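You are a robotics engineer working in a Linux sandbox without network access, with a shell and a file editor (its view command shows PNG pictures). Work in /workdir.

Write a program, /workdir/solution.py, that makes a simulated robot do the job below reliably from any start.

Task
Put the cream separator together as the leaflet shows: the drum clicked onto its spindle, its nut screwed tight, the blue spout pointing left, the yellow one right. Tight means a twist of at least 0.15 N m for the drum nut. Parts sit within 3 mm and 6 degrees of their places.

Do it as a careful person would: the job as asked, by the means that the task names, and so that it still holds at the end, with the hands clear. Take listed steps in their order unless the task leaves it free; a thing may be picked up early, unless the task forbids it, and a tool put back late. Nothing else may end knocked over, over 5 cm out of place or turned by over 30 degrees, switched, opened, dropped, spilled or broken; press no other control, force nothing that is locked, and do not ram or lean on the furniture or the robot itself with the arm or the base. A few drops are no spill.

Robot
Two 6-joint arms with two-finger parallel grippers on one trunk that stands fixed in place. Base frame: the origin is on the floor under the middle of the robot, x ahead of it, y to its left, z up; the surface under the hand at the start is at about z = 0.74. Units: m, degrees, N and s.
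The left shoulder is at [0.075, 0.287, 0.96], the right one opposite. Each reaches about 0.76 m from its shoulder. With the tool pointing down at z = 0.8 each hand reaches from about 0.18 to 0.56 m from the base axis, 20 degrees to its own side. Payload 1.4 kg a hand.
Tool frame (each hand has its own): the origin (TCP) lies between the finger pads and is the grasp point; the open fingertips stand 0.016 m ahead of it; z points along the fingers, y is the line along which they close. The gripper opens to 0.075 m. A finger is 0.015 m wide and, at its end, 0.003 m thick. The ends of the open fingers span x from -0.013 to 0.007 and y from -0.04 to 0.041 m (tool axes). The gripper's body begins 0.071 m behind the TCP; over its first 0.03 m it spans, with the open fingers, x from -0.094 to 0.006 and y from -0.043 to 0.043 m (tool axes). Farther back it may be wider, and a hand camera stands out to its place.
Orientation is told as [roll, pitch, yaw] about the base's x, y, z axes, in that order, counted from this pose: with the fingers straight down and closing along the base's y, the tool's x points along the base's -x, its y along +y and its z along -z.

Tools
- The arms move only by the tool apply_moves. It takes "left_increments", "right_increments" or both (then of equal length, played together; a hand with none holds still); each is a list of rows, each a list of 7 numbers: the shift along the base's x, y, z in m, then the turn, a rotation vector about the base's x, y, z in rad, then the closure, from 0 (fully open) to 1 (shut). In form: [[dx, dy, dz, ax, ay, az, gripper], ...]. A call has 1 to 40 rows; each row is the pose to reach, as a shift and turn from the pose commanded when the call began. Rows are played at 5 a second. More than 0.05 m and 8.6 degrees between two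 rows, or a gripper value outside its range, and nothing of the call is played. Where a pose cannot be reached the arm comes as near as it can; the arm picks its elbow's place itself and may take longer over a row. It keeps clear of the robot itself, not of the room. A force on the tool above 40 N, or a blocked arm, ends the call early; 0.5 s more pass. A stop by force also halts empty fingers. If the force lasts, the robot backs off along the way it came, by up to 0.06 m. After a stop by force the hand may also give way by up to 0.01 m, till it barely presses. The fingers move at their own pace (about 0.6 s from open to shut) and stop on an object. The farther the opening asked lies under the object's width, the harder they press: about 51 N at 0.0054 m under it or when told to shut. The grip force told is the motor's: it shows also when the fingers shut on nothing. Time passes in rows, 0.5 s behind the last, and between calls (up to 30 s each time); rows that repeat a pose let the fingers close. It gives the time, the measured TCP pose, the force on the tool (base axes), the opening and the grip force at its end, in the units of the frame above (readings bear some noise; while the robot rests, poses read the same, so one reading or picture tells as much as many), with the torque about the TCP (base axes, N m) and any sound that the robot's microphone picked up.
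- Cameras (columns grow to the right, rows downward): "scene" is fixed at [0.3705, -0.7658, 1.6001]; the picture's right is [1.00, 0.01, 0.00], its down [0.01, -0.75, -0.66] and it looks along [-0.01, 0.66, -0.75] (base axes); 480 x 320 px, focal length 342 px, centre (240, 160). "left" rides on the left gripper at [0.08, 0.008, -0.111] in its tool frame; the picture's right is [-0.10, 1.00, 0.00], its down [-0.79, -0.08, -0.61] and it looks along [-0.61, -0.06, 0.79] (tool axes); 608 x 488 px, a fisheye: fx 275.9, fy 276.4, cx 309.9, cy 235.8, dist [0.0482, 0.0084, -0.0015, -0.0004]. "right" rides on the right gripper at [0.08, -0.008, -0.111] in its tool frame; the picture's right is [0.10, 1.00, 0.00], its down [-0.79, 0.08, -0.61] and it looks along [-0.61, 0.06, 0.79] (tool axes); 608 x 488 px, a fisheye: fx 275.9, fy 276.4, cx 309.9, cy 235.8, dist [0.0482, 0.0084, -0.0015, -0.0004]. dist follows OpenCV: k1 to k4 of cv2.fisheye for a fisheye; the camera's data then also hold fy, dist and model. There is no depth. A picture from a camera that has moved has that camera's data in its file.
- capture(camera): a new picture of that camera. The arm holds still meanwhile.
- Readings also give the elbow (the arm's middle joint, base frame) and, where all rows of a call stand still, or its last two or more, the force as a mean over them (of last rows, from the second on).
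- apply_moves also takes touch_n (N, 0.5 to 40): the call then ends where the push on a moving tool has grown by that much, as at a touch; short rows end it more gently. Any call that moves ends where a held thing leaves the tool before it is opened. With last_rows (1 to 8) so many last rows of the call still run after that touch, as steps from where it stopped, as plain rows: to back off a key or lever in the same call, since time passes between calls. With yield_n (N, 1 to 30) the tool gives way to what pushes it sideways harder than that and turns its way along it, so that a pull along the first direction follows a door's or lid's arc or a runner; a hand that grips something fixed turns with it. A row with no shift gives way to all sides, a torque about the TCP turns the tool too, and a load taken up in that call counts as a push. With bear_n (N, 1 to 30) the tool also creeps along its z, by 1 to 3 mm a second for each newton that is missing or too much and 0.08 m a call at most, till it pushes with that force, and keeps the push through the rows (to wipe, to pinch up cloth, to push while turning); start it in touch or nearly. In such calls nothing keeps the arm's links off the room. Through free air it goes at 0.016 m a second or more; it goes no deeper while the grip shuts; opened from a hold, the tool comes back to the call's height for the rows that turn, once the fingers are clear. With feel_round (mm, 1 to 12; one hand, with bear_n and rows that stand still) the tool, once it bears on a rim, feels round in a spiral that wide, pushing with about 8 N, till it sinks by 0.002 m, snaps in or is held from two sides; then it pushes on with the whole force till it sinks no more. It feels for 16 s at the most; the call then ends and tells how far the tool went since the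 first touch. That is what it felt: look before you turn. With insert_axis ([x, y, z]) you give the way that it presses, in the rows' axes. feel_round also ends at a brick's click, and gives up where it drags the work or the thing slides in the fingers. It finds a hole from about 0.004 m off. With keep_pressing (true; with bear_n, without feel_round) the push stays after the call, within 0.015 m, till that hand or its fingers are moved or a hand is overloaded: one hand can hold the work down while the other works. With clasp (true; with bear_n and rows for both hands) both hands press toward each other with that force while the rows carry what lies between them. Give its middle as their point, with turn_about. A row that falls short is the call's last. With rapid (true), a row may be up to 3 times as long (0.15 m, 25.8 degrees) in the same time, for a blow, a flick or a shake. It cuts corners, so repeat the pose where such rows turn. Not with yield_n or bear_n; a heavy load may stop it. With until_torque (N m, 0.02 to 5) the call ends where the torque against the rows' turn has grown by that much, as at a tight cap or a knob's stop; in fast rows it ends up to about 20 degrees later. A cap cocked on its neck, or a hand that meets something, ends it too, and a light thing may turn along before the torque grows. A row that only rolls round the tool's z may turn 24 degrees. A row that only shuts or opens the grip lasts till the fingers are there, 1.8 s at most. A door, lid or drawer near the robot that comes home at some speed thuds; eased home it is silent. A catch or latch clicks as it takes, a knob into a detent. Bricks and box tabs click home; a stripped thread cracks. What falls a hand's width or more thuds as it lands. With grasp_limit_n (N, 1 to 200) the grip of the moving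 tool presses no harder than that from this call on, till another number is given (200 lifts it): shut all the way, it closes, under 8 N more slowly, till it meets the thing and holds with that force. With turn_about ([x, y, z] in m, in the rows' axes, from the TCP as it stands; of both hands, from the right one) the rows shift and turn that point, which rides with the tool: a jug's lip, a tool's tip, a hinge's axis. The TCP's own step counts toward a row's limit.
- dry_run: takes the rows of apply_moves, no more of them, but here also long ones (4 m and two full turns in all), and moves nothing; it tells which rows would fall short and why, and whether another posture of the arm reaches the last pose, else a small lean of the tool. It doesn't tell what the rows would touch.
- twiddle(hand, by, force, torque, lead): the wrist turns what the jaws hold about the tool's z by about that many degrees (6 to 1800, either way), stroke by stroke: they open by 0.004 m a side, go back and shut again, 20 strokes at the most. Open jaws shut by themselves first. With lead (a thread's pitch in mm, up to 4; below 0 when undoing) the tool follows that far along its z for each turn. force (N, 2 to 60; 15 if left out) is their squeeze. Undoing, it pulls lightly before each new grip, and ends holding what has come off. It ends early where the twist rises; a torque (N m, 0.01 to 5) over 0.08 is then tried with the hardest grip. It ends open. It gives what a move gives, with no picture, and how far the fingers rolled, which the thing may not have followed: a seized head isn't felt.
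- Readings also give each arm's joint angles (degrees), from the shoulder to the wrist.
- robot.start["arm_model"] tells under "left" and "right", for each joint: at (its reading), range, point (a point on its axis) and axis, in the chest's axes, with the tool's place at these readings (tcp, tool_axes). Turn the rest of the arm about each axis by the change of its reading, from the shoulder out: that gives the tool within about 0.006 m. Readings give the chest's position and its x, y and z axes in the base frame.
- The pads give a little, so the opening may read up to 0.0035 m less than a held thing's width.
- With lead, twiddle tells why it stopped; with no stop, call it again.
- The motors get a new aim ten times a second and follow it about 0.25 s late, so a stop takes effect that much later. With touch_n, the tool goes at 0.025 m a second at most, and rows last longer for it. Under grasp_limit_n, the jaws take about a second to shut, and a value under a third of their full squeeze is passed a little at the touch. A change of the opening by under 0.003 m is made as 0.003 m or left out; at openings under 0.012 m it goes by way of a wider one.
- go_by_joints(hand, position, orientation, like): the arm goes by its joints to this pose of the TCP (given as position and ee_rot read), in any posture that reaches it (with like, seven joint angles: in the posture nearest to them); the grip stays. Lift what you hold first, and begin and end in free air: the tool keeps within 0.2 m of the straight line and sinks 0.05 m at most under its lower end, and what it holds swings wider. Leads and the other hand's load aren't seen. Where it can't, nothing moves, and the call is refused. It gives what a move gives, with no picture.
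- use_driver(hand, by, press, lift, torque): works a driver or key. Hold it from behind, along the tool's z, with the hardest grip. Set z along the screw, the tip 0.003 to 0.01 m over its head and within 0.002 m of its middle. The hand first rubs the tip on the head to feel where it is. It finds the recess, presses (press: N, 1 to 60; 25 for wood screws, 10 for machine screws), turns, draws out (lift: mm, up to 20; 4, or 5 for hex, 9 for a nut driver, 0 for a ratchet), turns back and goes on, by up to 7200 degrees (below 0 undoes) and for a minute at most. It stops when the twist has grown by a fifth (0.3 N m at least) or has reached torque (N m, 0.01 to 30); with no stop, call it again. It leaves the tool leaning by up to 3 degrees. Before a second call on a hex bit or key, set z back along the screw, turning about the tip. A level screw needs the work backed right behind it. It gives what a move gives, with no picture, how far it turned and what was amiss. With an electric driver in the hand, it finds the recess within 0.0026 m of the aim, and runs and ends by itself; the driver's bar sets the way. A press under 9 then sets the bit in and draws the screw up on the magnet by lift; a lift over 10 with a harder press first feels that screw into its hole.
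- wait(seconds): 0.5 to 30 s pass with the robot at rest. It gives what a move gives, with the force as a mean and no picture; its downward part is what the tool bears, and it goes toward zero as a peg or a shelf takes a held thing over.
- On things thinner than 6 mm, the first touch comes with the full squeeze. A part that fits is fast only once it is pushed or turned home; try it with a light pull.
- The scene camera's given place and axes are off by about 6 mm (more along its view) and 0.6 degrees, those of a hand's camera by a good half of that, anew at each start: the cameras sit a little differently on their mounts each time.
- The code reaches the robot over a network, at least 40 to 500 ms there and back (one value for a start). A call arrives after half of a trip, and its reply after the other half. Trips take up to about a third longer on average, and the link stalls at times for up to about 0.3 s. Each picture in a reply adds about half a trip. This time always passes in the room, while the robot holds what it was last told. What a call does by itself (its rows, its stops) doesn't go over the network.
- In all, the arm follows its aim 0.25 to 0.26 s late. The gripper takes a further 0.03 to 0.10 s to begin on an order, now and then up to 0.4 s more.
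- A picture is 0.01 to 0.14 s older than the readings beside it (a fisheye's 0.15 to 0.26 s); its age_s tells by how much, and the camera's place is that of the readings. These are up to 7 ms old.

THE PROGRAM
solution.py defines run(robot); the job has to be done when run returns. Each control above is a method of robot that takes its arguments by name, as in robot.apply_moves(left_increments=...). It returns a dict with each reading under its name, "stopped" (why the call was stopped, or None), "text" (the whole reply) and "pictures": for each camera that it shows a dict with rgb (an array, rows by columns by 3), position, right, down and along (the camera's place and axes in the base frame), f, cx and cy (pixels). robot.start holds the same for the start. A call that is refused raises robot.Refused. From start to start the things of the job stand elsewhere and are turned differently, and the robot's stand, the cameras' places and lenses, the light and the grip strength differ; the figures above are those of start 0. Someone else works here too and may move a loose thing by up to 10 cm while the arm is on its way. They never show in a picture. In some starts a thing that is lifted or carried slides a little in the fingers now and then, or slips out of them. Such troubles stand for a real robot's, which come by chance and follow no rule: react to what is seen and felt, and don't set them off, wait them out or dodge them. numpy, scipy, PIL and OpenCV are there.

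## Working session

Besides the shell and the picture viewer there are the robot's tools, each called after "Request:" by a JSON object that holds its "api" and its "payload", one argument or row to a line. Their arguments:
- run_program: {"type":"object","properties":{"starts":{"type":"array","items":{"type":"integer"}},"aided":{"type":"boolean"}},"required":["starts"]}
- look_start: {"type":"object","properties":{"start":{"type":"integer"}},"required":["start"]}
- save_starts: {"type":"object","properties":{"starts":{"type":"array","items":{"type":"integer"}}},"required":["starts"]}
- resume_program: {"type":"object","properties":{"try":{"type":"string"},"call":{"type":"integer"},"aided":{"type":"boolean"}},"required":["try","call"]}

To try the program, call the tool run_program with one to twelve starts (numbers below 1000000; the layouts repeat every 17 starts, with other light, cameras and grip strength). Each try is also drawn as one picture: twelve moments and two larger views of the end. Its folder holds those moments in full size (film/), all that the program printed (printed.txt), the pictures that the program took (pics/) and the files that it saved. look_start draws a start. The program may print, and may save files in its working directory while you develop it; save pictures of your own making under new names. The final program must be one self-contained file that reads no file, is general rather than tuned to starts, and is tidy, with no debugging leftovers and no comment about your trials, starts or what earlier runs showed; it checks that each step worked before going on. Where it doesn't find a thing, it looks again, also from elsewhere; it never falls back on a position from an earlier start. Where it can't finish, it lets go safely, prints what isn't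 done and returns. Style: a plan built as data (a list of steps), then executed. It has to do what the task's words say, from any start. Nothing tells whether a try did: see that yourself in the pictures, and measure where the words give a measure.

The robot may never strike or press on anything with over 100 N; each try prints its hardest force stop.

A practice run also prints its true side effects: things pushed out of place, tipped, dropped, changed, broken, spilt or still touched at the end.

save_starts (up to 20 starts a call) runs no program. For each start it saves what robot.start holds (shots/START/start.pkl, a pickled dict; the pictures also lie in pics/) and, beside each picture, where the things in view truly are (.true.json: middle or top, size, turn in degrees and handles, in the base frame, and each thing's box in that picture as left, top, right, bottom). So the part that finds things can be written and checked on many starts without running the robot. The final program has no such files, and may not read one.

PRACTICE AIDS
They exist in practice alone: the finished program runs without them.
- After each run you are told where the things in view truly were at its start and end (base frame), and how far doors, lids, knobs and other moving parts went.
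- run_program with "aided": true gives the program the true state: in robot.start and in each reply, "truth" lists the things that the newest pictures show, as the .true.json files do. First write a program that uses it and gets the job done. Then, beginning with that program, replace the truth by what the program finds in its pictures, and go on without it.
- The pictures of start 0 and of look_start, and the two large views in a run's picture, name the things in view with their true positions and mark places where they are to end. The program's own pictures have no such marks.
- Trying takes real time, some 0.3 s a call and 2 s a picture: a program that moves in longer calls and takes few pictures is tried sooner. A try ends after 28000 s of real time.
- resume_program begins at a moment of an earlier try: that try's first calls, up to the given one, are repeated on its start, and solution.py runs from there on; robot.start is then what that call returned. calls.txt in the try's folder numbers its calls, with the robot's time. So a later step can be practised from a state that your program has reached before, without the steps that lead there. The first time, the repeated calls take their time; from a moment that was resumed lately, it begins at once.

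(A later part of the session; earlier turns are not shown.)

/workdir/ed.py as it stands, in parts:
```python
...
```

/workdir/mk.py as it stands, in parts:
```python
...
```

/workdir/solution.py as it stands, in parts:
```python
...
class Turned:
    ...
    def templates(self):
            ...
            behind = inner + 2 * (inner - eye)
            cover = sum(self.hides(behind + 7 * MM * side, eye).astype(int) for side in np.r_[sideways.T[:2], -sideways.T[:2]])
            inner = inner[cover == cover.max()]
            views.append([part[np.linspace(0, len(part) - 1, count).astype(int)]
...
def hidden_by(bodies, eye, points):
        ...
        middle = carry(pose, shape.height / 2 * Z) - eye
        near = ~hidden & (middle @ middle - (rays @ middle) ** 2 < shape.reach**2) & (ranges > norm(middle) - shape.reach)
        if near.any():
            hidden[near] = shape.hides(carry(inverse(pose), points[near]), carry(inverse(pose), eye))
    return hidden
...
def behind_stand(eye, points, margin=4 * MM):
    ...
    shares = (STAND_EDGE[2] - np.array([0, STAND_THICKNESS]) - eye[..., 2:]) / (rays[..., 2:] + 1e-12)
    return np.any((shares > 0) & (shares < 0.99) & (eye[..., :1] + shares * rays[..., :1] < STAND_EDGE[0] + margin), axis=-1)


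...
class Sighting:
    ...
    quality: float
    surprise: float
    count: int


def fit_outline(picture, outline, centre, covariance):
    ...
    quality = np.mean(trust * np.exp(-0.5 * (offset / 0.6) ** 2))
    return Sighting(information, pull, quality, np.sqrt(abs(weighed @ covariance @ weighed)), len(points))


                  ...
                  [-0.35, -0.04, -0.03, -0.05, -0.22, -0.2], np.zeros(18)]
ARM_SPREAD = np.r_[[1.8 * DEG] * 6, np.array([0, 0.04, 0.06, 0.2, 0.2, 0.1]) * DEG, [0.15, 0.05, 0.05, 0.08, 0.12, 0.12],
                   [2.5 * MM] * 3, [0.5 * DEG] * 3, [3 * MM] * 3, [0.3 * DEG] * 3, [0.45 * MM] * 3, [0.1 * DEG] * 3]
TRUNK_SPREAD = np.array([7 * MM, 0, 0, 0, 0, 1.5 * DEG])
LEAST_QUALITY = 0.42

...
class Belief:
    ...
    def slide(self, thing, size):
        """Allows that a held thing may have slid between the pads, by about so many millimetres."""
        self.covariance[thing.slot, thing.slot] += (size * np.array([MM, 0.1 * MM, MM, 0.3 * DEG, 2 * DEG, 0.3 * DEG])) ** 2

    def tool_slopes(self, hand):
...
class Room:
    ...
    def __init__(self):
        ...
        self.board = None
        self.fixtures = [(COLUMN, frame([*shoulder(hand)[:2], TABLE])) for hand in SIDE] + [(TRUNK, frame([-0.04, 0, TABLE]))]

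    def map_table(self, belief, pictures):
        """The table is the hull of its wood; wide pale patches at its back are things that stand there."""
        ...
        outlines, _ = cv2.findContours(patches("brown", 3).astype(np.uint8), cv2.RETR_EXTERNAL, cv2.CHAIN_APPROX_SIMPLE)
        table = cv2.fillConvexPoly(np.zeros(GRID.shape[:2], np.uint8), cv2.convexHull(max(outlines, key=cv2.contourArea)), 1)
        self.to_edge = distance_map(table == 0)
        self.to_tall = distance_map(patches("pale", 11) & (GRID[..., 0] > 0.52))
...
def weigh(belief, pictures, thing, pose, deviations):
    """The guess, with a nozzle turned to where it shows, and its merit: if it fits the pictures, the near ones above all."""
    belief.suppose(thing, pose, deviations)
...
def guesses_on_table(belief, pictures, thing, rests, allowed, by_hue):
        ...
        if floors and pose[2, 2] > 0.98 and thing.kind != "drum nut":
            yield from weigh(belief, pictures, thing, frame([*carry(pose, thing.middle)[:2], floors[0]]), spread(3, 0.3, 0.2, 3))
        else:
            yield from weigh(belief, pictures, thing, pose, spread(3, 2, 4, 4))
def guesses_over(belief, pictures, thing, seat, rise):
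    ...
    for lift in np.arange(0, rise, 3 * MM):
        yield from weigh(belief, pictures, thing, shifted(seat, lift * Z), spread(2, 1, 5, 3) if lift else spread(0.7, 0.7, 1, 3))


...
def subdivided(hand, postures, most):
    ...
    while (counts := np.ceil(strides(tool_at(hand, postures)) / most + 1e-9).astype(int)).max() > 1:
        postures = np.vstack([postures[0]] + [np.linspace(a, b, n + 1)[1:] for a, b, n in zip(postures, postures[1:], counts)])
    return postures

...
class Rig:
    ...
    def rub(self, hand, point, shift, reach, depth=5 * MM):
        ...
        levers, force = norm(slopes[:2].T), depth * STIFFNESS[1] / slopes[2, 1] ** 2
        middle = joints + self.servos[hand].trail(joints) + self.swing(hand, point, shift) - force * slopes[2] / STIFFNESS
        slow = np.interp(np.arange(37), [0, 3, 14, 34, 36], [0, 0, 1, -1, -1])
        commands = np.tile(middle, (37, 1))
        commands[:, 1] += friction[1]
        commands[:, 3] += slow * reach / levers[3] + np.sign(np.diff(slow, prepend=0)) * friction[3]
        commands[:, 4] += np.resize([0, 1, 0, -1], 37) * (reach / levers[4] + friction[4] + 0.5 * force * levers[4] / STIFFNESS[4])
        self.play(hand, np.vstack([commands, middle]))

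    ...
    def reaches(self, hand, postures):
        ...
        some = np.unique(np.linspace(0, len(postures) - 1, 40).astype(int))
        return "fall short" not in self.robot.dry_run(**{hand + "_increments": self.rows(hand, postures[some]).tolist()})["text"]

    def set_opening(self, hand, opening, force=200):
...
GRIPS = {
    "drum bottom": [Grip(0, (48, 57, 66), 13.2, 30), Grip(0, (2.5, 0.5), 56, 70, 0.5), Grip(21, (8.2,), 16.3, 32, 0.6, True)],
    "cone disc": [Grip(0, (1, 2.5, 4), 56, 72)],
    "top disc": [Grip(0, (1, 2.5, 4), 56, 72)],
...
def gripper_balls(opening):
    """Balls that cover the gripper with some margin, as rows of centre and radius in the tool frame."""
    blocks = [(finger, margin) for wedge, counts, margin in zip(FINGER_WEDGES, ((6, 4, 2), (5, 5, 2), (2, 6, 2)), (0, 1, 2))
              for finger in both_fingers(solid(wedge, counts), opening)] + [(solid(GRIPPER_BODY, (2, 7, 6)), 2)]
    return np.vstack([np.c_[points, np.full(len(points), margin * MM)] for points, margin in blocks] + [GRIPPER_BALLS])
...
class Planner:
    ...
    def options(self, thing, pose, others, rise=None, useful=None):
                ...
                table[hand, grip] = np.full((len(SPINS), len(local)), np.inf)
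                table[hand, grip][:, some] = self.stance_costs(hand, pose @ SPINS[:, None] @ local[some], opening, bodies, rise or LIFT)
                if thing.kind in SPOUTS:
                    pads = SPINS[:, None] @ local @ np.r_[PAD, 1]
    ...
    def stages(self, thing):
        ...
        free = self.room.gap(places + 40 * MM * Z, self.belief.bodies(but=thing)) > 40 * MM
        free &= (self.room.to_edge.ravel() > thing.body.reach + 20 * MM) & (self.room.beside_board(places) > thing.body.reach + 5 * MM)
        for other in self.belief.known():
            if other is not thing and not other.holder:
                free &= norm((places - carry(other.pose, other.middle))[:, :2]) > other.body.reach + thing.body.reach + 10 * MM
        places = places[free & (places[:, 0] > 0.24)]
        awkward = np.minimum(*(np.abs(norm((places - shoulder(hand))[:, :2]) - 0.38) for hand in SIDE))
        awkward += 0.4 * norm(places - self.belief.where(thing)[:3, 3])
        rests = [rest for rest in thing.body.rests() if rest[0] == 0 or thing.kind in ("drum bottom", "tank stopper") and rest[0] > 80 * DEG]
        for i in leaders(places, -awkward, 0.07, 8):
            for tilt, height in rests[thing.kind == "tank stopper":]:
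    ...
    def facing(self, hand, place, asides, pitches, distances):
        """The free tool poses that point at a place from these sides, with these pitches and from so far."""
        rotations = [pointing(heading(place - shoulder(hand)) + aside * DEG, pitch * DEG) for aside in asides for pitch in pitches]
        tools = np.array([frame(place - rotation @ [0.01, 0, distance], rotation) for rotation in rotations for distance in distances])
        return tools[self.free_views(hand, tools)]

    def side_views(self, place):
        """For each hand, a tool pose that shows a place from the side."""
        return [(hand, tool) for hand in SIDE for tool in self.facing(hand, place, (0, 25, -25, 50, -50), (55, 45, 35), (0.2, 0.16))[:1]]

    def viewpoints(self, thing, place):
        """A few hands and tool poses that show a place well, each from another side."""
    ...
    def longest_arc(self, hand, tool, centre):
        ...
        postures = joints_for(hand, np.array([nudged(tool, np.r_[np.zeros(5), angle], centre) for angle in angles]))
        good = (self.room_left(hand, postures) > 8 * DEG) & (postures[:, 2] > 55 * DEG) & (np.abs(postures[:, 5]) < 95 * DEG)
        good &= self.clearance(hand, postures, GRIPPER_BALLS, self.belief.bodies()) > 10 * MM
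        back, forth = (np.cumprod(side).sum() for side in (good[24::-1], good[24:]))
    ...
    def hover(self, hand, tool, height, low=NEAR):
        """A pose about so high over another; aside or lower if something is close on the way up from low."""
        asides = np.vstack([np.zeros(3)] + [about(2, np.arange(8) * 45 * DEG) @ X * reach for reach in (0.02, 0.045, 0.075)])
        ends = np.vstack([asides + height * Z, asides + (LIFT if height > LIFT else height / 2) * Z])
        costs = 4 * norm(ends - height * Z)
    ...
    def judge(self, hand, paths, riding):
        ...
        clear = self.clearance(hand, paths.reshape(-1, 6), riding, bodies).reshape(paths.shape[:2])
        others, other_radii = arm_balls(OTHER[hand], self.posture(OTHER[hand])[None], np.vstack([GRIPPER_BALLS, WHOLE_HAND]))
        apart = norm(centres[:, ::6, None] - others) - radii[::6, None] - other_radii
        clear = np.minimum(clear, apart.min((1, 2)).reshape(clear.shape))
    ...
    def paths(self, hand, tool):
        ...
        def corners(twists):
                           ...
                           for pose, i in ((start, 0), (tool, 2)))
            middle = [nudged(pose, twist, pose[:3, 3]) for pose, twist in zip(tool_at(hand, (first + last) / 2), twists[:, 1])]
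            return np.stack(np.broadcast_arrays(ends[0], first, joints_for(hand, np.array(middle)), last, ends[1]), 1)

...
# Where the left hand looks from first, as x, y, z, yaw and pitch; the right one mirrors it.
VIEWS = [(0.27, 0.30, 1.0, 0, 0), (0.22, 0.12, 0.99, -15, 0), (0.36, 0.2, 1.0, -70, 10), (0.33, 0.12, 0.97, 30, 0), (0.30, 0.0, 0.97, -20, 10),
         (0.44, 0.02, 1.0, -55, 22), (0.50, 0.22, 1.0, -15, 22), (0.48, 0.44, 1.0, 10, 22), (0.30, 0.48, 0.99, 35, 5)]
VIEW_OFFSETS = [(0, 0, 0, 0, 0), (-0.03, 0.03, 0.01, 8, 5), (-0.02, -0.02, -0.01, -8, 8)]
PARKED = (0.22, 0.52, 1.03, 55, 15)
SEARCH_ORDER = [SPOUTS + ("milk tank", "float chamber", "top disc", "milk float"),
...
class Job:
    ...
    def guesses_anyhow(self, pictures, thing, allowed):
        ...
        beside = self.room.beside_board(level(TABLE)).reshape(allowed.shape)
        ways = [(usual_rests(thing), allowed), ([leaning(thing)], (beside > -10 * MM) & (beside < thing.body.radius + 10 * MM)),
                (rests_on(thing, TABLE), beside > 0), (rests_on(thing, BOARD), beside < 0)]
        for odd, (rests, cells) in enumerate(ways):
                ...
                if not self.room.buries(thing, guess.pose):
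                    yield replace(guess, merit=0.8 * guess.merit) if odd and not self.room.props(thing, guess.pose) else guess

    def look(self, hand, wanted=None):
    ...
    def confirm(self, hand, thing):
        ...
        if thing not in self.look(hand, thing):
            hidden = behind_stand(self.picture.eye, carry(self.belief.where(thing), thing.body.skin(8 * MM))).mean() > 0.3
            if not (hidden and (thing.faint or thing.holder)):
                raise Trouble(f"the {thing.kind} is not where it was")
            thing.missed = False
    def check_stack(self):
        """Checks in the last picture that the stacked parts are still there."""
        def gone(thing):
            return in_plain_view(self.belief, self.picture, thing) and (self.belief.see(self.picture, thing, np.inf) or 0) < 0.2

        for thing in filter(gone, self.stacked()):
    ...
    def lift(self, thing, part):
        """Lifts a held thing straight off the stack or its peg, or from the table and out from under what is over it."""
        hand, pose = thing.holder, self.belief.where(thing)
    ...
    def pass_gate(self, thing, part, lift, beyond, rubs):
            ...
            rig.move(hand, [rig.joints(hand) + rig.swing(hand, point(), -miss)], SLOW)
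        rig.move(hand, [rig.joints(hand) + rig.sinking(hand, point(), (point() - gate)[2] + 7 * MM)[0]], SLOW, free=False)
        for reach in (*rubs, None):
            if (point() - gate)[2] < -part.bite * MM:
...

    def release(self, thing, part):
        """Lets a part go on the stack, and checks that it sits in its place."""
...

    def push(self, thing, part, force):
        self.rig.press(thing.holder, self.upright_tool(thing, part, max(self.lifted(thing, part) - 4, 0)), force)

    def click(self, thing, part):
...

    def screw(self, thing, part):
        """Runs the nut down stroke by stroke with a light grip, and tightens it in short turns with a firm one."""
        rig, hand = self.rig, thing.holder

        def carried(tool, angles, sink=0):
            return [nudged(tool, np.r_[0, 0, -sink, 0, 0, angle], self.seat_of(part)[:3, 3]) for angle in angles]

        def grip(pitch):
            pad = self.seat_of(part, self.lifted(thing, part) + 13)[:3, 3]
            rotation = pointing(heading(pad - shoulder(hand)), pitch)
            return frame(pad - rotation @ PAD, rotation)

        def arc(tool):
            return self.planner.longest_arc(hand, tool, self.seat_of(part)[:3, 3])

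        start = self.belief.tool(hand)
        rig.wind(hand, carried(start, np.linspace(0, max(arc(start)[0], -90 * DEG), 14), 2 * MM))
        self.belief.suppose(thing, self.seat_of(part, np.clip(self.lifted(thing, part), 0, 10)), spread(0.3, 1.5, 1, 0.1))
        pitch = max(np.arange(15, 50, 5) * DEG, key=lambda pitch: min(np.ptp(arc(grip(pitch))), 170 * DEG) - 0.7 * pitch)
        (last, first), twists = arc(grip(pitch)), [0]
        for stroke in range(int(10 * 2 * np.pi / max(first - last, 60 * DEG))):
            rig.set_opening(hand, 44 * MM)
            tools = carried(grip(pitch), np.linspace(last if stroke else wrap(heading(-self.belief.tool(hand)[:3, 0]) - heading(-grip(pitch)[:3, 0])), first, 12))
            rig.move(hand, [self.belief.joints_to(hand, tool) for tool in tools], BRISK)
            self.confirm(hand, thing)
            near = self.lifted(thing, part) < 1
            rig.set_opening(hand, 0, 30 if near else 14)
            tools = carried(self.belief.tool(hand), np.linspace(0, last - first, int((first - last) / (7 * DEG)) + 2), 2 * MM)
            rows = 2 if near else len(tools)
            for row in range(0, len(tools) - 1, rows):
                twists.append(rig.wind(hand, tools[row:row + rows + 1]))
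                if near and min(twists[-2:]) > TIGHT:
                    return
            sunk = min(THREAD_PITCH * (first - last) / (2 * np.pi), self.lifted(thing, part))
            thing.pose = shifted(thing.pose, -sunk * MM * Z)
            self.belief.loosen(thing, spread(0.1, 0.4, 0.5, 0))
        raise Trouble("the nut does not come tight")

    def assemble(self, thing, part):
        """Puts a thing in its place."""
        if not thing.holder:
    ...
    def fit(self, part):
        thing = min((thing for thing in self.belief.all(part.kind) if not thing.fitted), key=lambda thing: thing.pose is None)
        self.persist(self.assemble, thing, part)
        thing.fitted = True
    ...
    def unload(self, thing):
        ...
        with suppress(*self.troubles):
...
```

```bash
cd /workdir && grep -n "\.count" src/*.py; python3 - <<'E'
from ed import *
sub(B_,'''            cover = sum(self.hides(behind + 7 * MM * side, eye).astype(int) for side in np.r_[sideways.T[:2], -sideways.T[:2]])
''','''            sides = np.r_[sideways.T[:2], -sideways.T[:2]]
            cover = sum(self.hides(behind + 7 * MM * side, eye).astype(int) for side in sides)
''')
sub(B_,'''        near = ~hidden & (middle @ middle - (rays @ middle) ** 2 < shape.reach**2) & (ranges > norm(middle) - shape.reach)
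''','''        near = ~hidden & (middle @ middle - (rays @ middle) ** 2 < shape.reach**2)
        near &= ranges > norm(middle) - shape.reach
''')
sub(C,'''    return np.any((shares > 0) & (shares < 0.99) & (eye[..., :1] + shares * rays[..., :1] < STAND_EDGE[0] + margin), axis=-1)
''','''    within = eye[..., :1] + shares * rays[..., :1] < STAND_EDGE[0] + margin
    return np.any((shares > 0) & (shares < 0.99) & within, axis=-1)
''')
sub(C,'''    surprise: float
    count: int
''','''    surprise: float
''')
sub(C,', len(points))\n',')\n')
sub(D,'''ARM_SPREAD = np.r_[[1.8 * DEG] * 6, np.array([0, 0.04, 0.06, 0.2, 0.2, 0.1]) * DEG, [0.15, 0.05, 0.05, 0.08, 0.12, 0.12],
                   [2.5 * MM] * 3, [0.5 * DEG] * 3, [3 * MM] * 3, [0.3 * DEG] * 3, [0.45 * MM] * 3, [0.1 * DEG] * 3]
''','''ARM_SPREAD = np.r_[[1.8 * DEG] * 6, np.array([0, 0.04, 0.06, 0.2, 0.2, 0.1]) * DEG,
                   [0.15, 0.05, 0.05, 0.08, 0.12, 0.12], [2.5 * MM] * 3, [0.5 * DEG] * 3,
                   [3 * MM] * 3, [0.3 * DEG] * 3, [0.45 * MM] * 3, [0.1 * DEG] * 3]
''')
sub(D,'''        self.covariance[thing.slot, thing.slot] += (size * np.array([MM, 0.1 * MM, MM, 0.3 * DEG, 2 * DEG, 0.3 * DEG])) ** 2
''','''        deviations = size * np.array([MM, 0.1 * MM, MM, 0.3 * DEG, 2 * DEG, 0.3 * DEG])
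        self.covariance[thing.slot, thing.slot] += deviations**2
''')
sub(E_,'''        self.fixtures = [(COLUMN, frame([*shoulder(hand)[:2], TABLE])) for hand in SIDE] + [(TRUNK, frame([-0.04, 0, TABLE]))]
''','''        self.fixtures = [(COLUMN, frame([*shoulder(hand)[:2], TABLE])) for hand in SIDE]
        self.fixtures.append((TRUNK, frame([-0.04, 0, TABLE])))
''')
sub(E_,'''        table = cv2.fillConvexPoly(np.zeros(GRID.shape[:2], np.uint8), cv2.convexHull(max(outlines, key=cv2.contourArea)), 1)
''','''        hull = cv2.convexHull(max(outlines, key=cv2.contourArea))
        table = cv2.fillConvexPoly(np.zeros(GRID.shape[:2], np.uint8), hull, 1)
''')
sub(F,'''"""The guess, with a nozzle turned to where it shows, and its merit: if it fits the pictures, the near ones above all."""''','''"""The guess, with a nozzle turned to where it shows, if it fits the pictures; the near ones count most."""''')
sub(F,'''            yield from weigh(belief, pictures, thing, frame([*carry(pose, thing.middle)[:2], floors[0]]), spread(3, 0.3, 0.2, 3))
''','''            square = frame([*carry(pose, thing.middle)[:2], floors[0]])
            yield from weigh(belief, pictures, thing, square, spread(3, 0.3, 0.2, 3))
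''')
sub(F,'''        yield from weigh(belief, pictures, thing, shifted(seat, lift * Z), spread(2, 1, 5, 3) if lift else spread(0.7, 0.7, 1, 3))
''','''        deviations = spread(2, 1, 5, 3) if lift else spread(0.7, 0.7, 1, 3)
        yield from weigh(belief, pictures, thing, shifted(seat, lift * Z), deviations)
''')
sub(G,'''        postures = np.vstack([postures[0]] + [np.linspace(a, b, n + 1)[1:] for a, b, n in zip(postures, postures[1:], counts)])
''','''        legs = [np.linspace(a, b, n + 1)[1:] for a, b, n in zip(postures, postures[1:], counts)]
        postures = np.vstack([postures[0]] + legs)
''')
sub(G,'''        middle = joints + self.servos[hand].trail(joints) + self.swing(hand, point, shift) - force * slopes[2] / STIFFNESS
''','''        middle = joints + self.servos[hand].trail(joints) + self.swing(hand, point, shift)
        middle -= force * slopes[2] / STIFFNESS
''')
sub(G,'''        commands[:, 4] += np.resize([0, 1, 0, -1], 37) * (reach / levers[4] + friction[4] + 0.5 * force * levers[4] / STIFFNESS[4])
''','''        drag = friction[4] + 0.5 * force * levers[4] / STIFFNESS[4]
        commands[:, 4] += np.resize([0, 1, 0, -1], 37) * (reach / levers[4] + drag)
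''')
sub(G,'''        return "fall short" not in self.robot.dry_run(**{hand + "_increments": self.rows(hand, postures[some]).tolist()})["text"]
''','''        reply = self.robot.dry_run(**{hand + "_increments": self.rows(hand, postures[some]).tolist()})
        return "fall short" not in reply["text"]
''')
sub(H,'''    "drum bottom": [Grip(0, (48, 57, 66), 13.2, 30), Grip(0, (2.5, 0.5), 56, 70, 0.5), Grip(21, (8.2,), 16.3, 32, 0.6, True)],
''','''    "drum bottom": [Grip(0, (48, 57, 66), 13.2, 30), Grip(0, (2.5, 0.5), 56, 70, cost=0.5),
                    Grip(21, (8.2,), 16.3, 32, cost=0.6, flange=True)],
''')
sub(H,'''    blocks = [(finger, margin) for wedge, counts, margin in zip(FINGER_WEDGES, ((6, 4, 2), (5, 5, 2), (2, 6, 2)), (0, 1, 2))
''','''    wedges = zip(FINGER_WEDGES, ((6, 4, 2), (5, 5, 2), (2, 6, 2)), (0, 1, 2))
    blocks = [(finger, margin) for wedge, counts, margin in wedges
''')
sub(H,'''                table[hand, grip][:, some] = self.stance_costs(hand, pose @ SPINS[:, None] @ local[some], opening, bodies, rise or LIFT)
''','''                tools = pose @ SPINS[:, None] @ local[some]
                table[hand, grip][:, some] = self.stance_costs(hand, tools, opening, bodies, rise or LIFT)
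''')
sub(H,'''        free &= (self.room.to_edge.ravel() > thing.body.reach + 20 * MM) & (self.room.beside_board(places) > thing.body.reach + 5 * MM)
''','''        free &= self.room.to_edge.ravel() > thing.body.reach + 20 * MM
        free &= self.room.beside_board(places) > thing.body.reach + 5 * MM
''')
sub(H,'''                free &= norm((places - carry(other.pose, other.middle))[:, :2]) > other.body.reach + thing.body.reach + 10 * MM
''','''                apart = norm((places - carry(other.pose, other.middle))[:, :2])
                free &= apart > other.body.reach + thing.body.reach + 10 * MM
''')
sub(H,'''        rests = [rest for rest in thing.body.rests() if rest[0] == 0 or thing.kind in ("drum bottom", "tank stopper") and rest[0] > 80 * DEG]
''','''        rests = [(tilt, height) for tilt, height in thing.body.rests()
                 if tilt == 0 or thing.kind in ("drum bottom", "tank stopper") and tilt > 80 * DEG]
''')
sub(H,'''        rotations = [pointing(heading(place - shoulder(hand)) + aside * DEG, pitch * DEG) for aside in asides for pitch in pitches]
        tools = np.array([frame(place - rotation @ [0.01, 0, distance], rotation) for rotation in rotations for distance in distances])
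''','''        ahead = heading(place - shoulder(hand))
        rotations = [pointing(ahead + aside * DEG, pitch * DEG) for aside in asides for pitch in pitches]
        tools = np.array([frame(place - rotation @ [0.01, 0, distance], rotation)
                          for rotation in rotations for distance in distances])
''')
sub(H,'''        return [(hand, tool) for hand in SIDE for tool in self.facing(hand, place, (0, 25, -25, 50, -50), (55, 45, 35), (0.2, 0.16))[:1]]
''','''        return [(hand, tool) for hand in SIDE
                for tool in self.facing(hand, place, (0, 25, -25, 50, -50), (55, 45, 35), (0.2, 0.16))[:1]]
''')
sub(H,'''        good = (self.room_left(hand, postures) > 8 * DEG) & (postures[:, 2] > 55 * DEG) & (np.abs(postures[:, 5]) < 95 * DEG)
''','''        good = self.room_left(hand, postures) > 8 * DEG
        good &= (postures[:, 2] > 55 * DEG) & (np.abs(postures[:, 5]) < 95 * DEG)
''')
sub(H,'''        asides = np.vstack([np.zeros(3)] + [about(2, np.arange(8) * 45 * DEG) @ X * reach for reach in (0.02, 0.045, 0.075)])
''','''        ring = about(2, np.arange(8) * 45 * DEG) @ X
        asides = np.vstack([np.zeros(3)] + [ring * reach for reach in (0.02, 0.045, 0.075)])
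''')
sub(H,'''        others, other_radii = arm_balls(OTHER[hand], self.posture(OTHER[hand])[None], np.vstack([GRIPPER_BALLS, WHOLE_HAND]))
''','''        idle = OTHER[hand]
        others, other_radii = arm_balls(idle, self.posture(idle)[None], np.vstack([GRIPPER_BALLS, WHOLE_HAND]))
''')
sub(H,'''            middle = [nudged(pose, twist, pose[:3, 3]) for pose, twist in zip(tool_at(hand, (first + last) / 2), twists[:, 1])]
''','''            halfway = tool_at(hand, (first + last) / 2)
            middle = [nudged(pose, twist, pose[:3, 3]) for pose, twist in zip(halfway, twists[:, 1])]
''')
between(I,'VIEWS = [','VIEW_OFFSETS =','''VIEWS = [(0.27, 0.30, 1.0, 0, 0), (0.22, 0.12, 0.99, -15, 0), (0.36, 0.2, 1.0, -70, 10),
         (0.33, 0.12, 0.97, 30, 0), (0.30, 0.0, 0.97, -20, 10), (0.44, 0.02, 1.0, -55, 22),
         (0.50, 0.22, 1.0, -15, 22), (0.48, 0.44, 1.0, 10, 22), (0.30, 0.48, 0.99, 35, 5)]
''')
sub(I,'''        ways = [(usual_rests(thing), allowed), ([leaning(thing)], (beside > -10 * MM) & (beside < thing.body.radius + 10 * MM)),
''','''        at_edge = (beside > -10 * MM) & (beside < thing.body.radius + 10 * MM)
        ways = [(usual_rests(thing), allowed), ([leaning(thing)], at_edge),
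''')
sub(I,'''                    yield replace(guess, merit=0.8 * guess.merit) if odd and not self.room.props(thing, guess.pose) else guess
''','''                    unlikely = odd and not self.room.props(thing, guess.pose)
                    yield replace(guess, merit=0.8 * guess.merit) if unlikely else guess
''')
sub(I,'''            hidden = behind_stand(self.picture.eye, carry(self.belief.where(thing), thing.body.skin(8 * MM))).mean() > 0.3
            if not (hidden and (thing.faint or thing.holder)):
''','''            skin = carry(self.belief.where(thing), thing.body.skin(8 * MM))
            if not (behind_stand(self.picture.eye, skin).mean() > 0.3 and (thing.faint or thing.holder)):
''')
sub(I,'''        def gone(thing):
            return in_plain_view(self.belief, self.picture, thing) and (self.belief.see(self.picture, thing, np.inf) or 0) < 0.2
''','''        belief, picture = self.belief, self.picture

        def gone(thing):
            return in_plain_view(belief, picture, thing) and (belief.see(picture, thing, np.inf) or 0) < 0.2
''')
sub(I,'"""Lifts a held thing straight off the stack or its peg, or from the table and out from under what is over it."""','"""Lifts a held thing straight off the stack or its peg, or from the table and out from under other things."""')
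sub(I,'''        rig.move(hand, [rig.joints(hand) + rig.sinking(hand, point(), (point() - gate)[2] + 7 * MM)[0]], SLOW, free=False)
''','''        down, _ = rig.sinking(hand, point(), (point() - gate)[2] + 7 * MM)
        rig.move(hand, [rig.joints(hand) + down], SLOW, free=False)
''')
between(I,'    def release(self, thing, part):','    def push(','''    def seat_as_turned(self, thing, part, lift=0):
        """A thing's pose on the stack's axis at this lift, turned as it is."""
        turned = heading(self.belief.where(thing)[:, 0]) - heading(self.seat_of(part)[:, 0])
        return self.seat_of(part, lift, frame(rotation=turn(turned * Z)))

    def release(self, thing, part):
        """Lets a part go on the stack, and checks that it sits in its place."""
        self.let_go(self.hand, thing, self.seat_as_turned(thing, part), (part.clear - part.drop) * MM, 0.7)
        if part.finish:
            return
        self.confirm(self.hand, thing)
        if not self.seated(thing, part):
            thing.missed = True
            raise Trouble(f"the {thing.kind} does not sit right")

''')
sub(I,'''        self.rig.press(thing.holder, self.upright_tool(thing, part, max(self.lifted(thing, part) - 4, 0)), force)
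''','''        goal = self.seat_as_turned(thing, part, max(self.lifted(thing, part) - 4, 0))
        self.rig.press(thing.holder, goal @ inverse(thing.pose), force)
''')
between(I,'    def screw(self, thing, part):','    def assemble(','''    def screw(self, thing, part):
        """Runs the nut down stroke by stroke with a light grip, and tightens it in short turns with a firm one.

        It is tight when two short turns in a row have met the full twist.
        """
        rig, hand, twists = self.rig, thing.holder, [0]

        def carried(tool, angles, sink=0):
            return [nudged(tool, np.r_[0, 0, -sink, 0, 0, angle], self.seat_of(part)[:3, 3]) for angle in angles]

        def grip(pitch):
            pad = self.seat_of(part, self.lifted(thing, part) + 13)[:3, 3]
            rotation = pointing(heading(pad - shoulder(hand)), pitch)
            return frame(pad - rotation @ PAD, rotation)

        def arc(tool):
            return self.planner.longest_arc(hand, tool, self.seat_of(part)[:3, 3])

        def merit(pitch):
            return min(np.ptp(arc(grip(pitch))), 170 * DEG) - 0.7 * pitch

        start = self.belief.tool(hand)
        rig.wind(hand, carried(start, np.linspace(0, max(arc(start)[0], -90 * DEG), 14), 2 * MM))
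        started = self.seat_of(part, np.clip(self.lifted(thing, part), 0, 10))
        self.belief.suppose(thing, started, spread(0.3, 1.5, 1, 0.1))
        pitch = max(np.arange(15, 50, 5) * DEG, key=merit)
        last, first = arc(grip(pitch))
        angle = wrap(heading(-self.belief.tool(hand)[:3, 0]) - heading(-grip(pitch)[:3, 0]))
        for _ in range(int(10 * 2 * np.pi / max(first - last, 60 * DEG))):
            rig.set_opening(hand, 44 * MM)
            back = carried(grip(pitch), np.linspace(angle, first, 12))
            rig.move(hand, [self.belief.joints_to(hand, tool) for tool in back], BRISK)
            self.confirm(hand, thing)
            near, angle = self.lifted(thing, part) < 1, last
            rig.set_opening(hand, 0, 30 if near else 14)
            angles = np.linspace(0, last - first, int((first - last) / (7 * DEG)) + 2)
            tools = carried(self.belief.tool(hand), angles, 2 * MM)
            rows = 2 if near else len(tools)
            for row in range(0, len(tools) - 1, rows):
                twists.append(rig.wind(hand, tools[row:row + rows + 1]))
                if near and min(twists[-2:]) > TIGHT:
                    return
            sunk = min(THREAD_PITCH * (first - last) / (2 * np.pi), self.lifted(thing, part))
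            thing.pose = shifted(thing.pose, -sunk * MM * Z)
            self.belief.loosen(thing, spread(0.1, 0.4, 0.5, 0))
        raise Trouble("the nut does not come tight")

''')
sub(I,'rig, hand, twists = self.rig, thing.holder, [0]','rig, hand, felt = self.rig, thing.holder, [0]')
sub(I,'twists.append(rig.wind','felt.append(rig.wind')
sub(I,'min(twists[-2:])','min(felt[-2:])')
sub(I,'''        thing = min((thing for thing in self.belief.all(part.kind) if not thing.fitted), key=lambda thing: thing.pose is None)
''','''        loose = [thing for thing in self.belief.all(part.kind) if not thing.fitted]
        thing = min(loose, key=lambda thing: thing.pose is None)
''')
sub(I,'''        depth = next(depth for depth in np.arange(0, 1, 2 * MM) if self.room.gap(skin - (depth + 2 * MM) * Z, bodies).min() < 0)
''','''        depth = next(depth for depth in np.arange(0, 1, 2 * MM)
                     if self.room.gap(skin - (depth + 2 * MM) * Z, bodies).min() < 0)
''')
E
grep -n "upright_tool" src/*.py zdev.py; python3 mk.py final=1; awk 'length>120{print FILENAME":"FNR": "$0}' solution.py; export OMP_NUM_THREADS=1 OPENBLAS_NUM_THREADS=1; (python3 sim.py 0 2 4 6 8 10 12 14 16 > s0.txt 2>&1 &  python3 sim.py 1 3 5 7 9 11 13 15 > s1.txt 2>&1 & ) ; sleep 570; cat s0.txt s1.txt | sed 's/disc:[^ ]* //g' | cut -c1-330
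```

```text
0 bott:r2.4,l0.3 top:r0.3 hood:l0.1 nut:r0.5 skim:l0.3 crea:l0.5 skim:l0.1 crea:l0.1 cham:l0.6 floa:l1.7[-2 pass_gate/insert] tank:l0.8 stop:r0.9 skim:l0.4 crea:r0.6 | 56s rows2487 looks121
2 bott:r0.5 top:r0.1 hood:r0.1 nut:r0.3 floa:l2.6S(9s) skim:l0.2 crea:l0.4 skim:l0.2 crea:r0.0 cham:l0.6 floa:l0.5 tank:l0.8 stop:r0.5 skim:l1.1 crea:r0.6 | 68s rows2421 looks123
4 bott:l4.5S,r2.4,l0.3(10s) top:r0.2 hood:l0.0 nut:r0.3 skim:l0.3 crea:l0.2 skim:l0.2 crea:l0.1 cham:l0.6 floa:l2.1[-1 pass_gate/insert] tank:l1.1 stop:r0.5 skim:l0.6 crea:r0.5 | 62s rows2581 looks126
6 bott:l0.5 top:r0.2 hood:l0.2 nut:l0.4 floa:l0.9S(11s) skim:l0.3 crea:l1.2 skim:l0.2 crea:r0.1 cham:l0.6 floa:l0.5[-1 pass_gate/insert] tank:l1.2 stop:r0.5 skim:l0.6 crea:r0.5 | 64s rows2446 looks123
8 bott:r4.9S,r2.4,r1.4(10s) top:r0.4 hood:r0.2 nut:r0.7 skim:l0.6 crea:l0.5 skim:l0.2 crea:r0.2 cham:l1.0 floa:r1.0[-1 pass_gate/insert] tank:l1.5 stop:r0.8 skim:l1.0 crea:r0.7 | 53s rows2479 looks126
10 bott:l5.0S,r3.0,l0.3[-2 glide/rise](16s) top:r0.1 hood:l0.2 nut:r0.4 skim:l0.4 crea:l0.4 skim:l0.2 crea:r0.0 cham:l0.6 floa:l0.8[-1 pass_gate/insert] tank:l0.9 stop:r0.5 skim:l1.2 crea:r0.6 | 76s rows2666 looks126
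12 bott:l3.9,l0.3 top:r0.2 hood:l0.2 nut:r0.4 floa:l0.8S(11s) skim:l0.2 crea:l0.4 skim:l0.1 crea:l0.0 cham:l0.6 floa:l0.4 tank:l0.8 stop:r0.6 skim:l0.4 crea:r0.6,!cream spout: the right arm can't reach,r0.8 | 70s rows2585 looks129
14 bott:r5.1S,r2.6,l0.3(15s) top:r0.2 hood:l0.3 nut:r0.3 skim:l0.6 crea:l0.2 skim:l0.1 crea:l0.1 cham:l0.6 floa:l0.5 tank:l0.8 stop:r0.5 skim:l0.9 crea:r0.5 | 68s rows2532 looks126
1 bott:l0.5 top:r0.5 hood:l0.0 nut:r0.8 skim:l0.2 crea:l0.7 skim:l0.1 crea:r0.1 cham:l0.6 floa:l0.9[-1 pass_gate/insert] tank:l1.1 stop:r0.9 skim:l0.7 crea:r0.4 | 50s rows2357 looks118
3 bott:r4.3S,r2.4,l0.3(10s) top:r0.2 hood:l0.4 nut:r0.3 skim:l0.3 crea:l0.2 skim:l0.2 crea:l0.1 cham:l0.6 floa:r0.8 tank:l0.8 stop:r0.5 skim:l0.5 crea:r0.5 | 62s rows2600 looks126
5 bott:l3.1,r0.3 top:r0.1 hood:r0.0 nut:r0.3 skim:l0.2 crea:l0.7 skim:l0.1 crea:r0.1 cham:l0.6 floa:r0.5 tank:l1.1 stop:r0.5 skim:l0.5 crea:r0.5 | 56s rows2433 looks121
7 bott:r3.8,HELD1lift,l0.3 top:r0.2 hood:r0.0 nut:r0.3 skim:l0.4 crea:l0.6 skim:l0.2 crea:l0.1 cham:l0.6 floa:l1.8[-1 pass_gate/insert] tank:l0.8 stop:r0.6 skim:l0.4 crea:r0.6,!cream spout: the right arm can't reach,r0.8 | 59s rows2483 looks124
9 bott:r5.0S,r2.9,l0.4(15s) top:r0.2 hood:l0.6 nut:r0.3 floa:r2.6S skim:l1.0,HELD2lift crea:l0.5 skim:l0.2 crea:r0.1 cham:l0.6 floa:r1.6[-2 pass_gate/insert] tank:l0.8 stop:r0.5 skim:l0.5 crea:r0.6 | 77s rows2824 looks131
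11 bott:l3.5,r0.3 top:r0.1 hood:r0.0 nut:r0.3 skim:l0.7 crea:l0.9 skim:r0.2 crea:r0.1 cham:l0.6 floa:r1.0 tank:l0.8 stop:r0.5 skim:l0.5 crea:r0.6 | 61s rows2515 looks121
13 bott:l0.5 top:r0.5 hood:l0.0 nut:l1.4 skim:l0.3 crea:l0.6 skim:l0.2 crea:r0.0 cham:l1.3 floa:l1.1[-1 pass_gate/insert] tank:l1.2 stop:r0.9 skim:l0.6 crea:r0.7 | 53s rows2425 looks118
15 bott:r4.5S,r2.3,l0.3(10s) top:r0.2 hood:l0.0 nut:l0.5 skim:l0.4 crea:l0.5 skim:l0.1 crea:l0.1 cham:l0.6 floa:l1.4[-2 pass_gate/insert] tank:l1.8 stop:r0.5 skim:l0.6 crea:r0.5 | 58s rows2515 looks126
```

```bash
cd /workdir && sleep 30; tail -1 s0.txt | cut -c1-80; python3 mk.py && df -h . | tail -1
```

```text
16 bott:r2.5,l0.3 disc:r0.7 disc:r0.8 disc:r0.8 disc:l0.2 disc:r0.4 disc:r0.5 to
/dev/vda        252G   15G   68G  18% /
```

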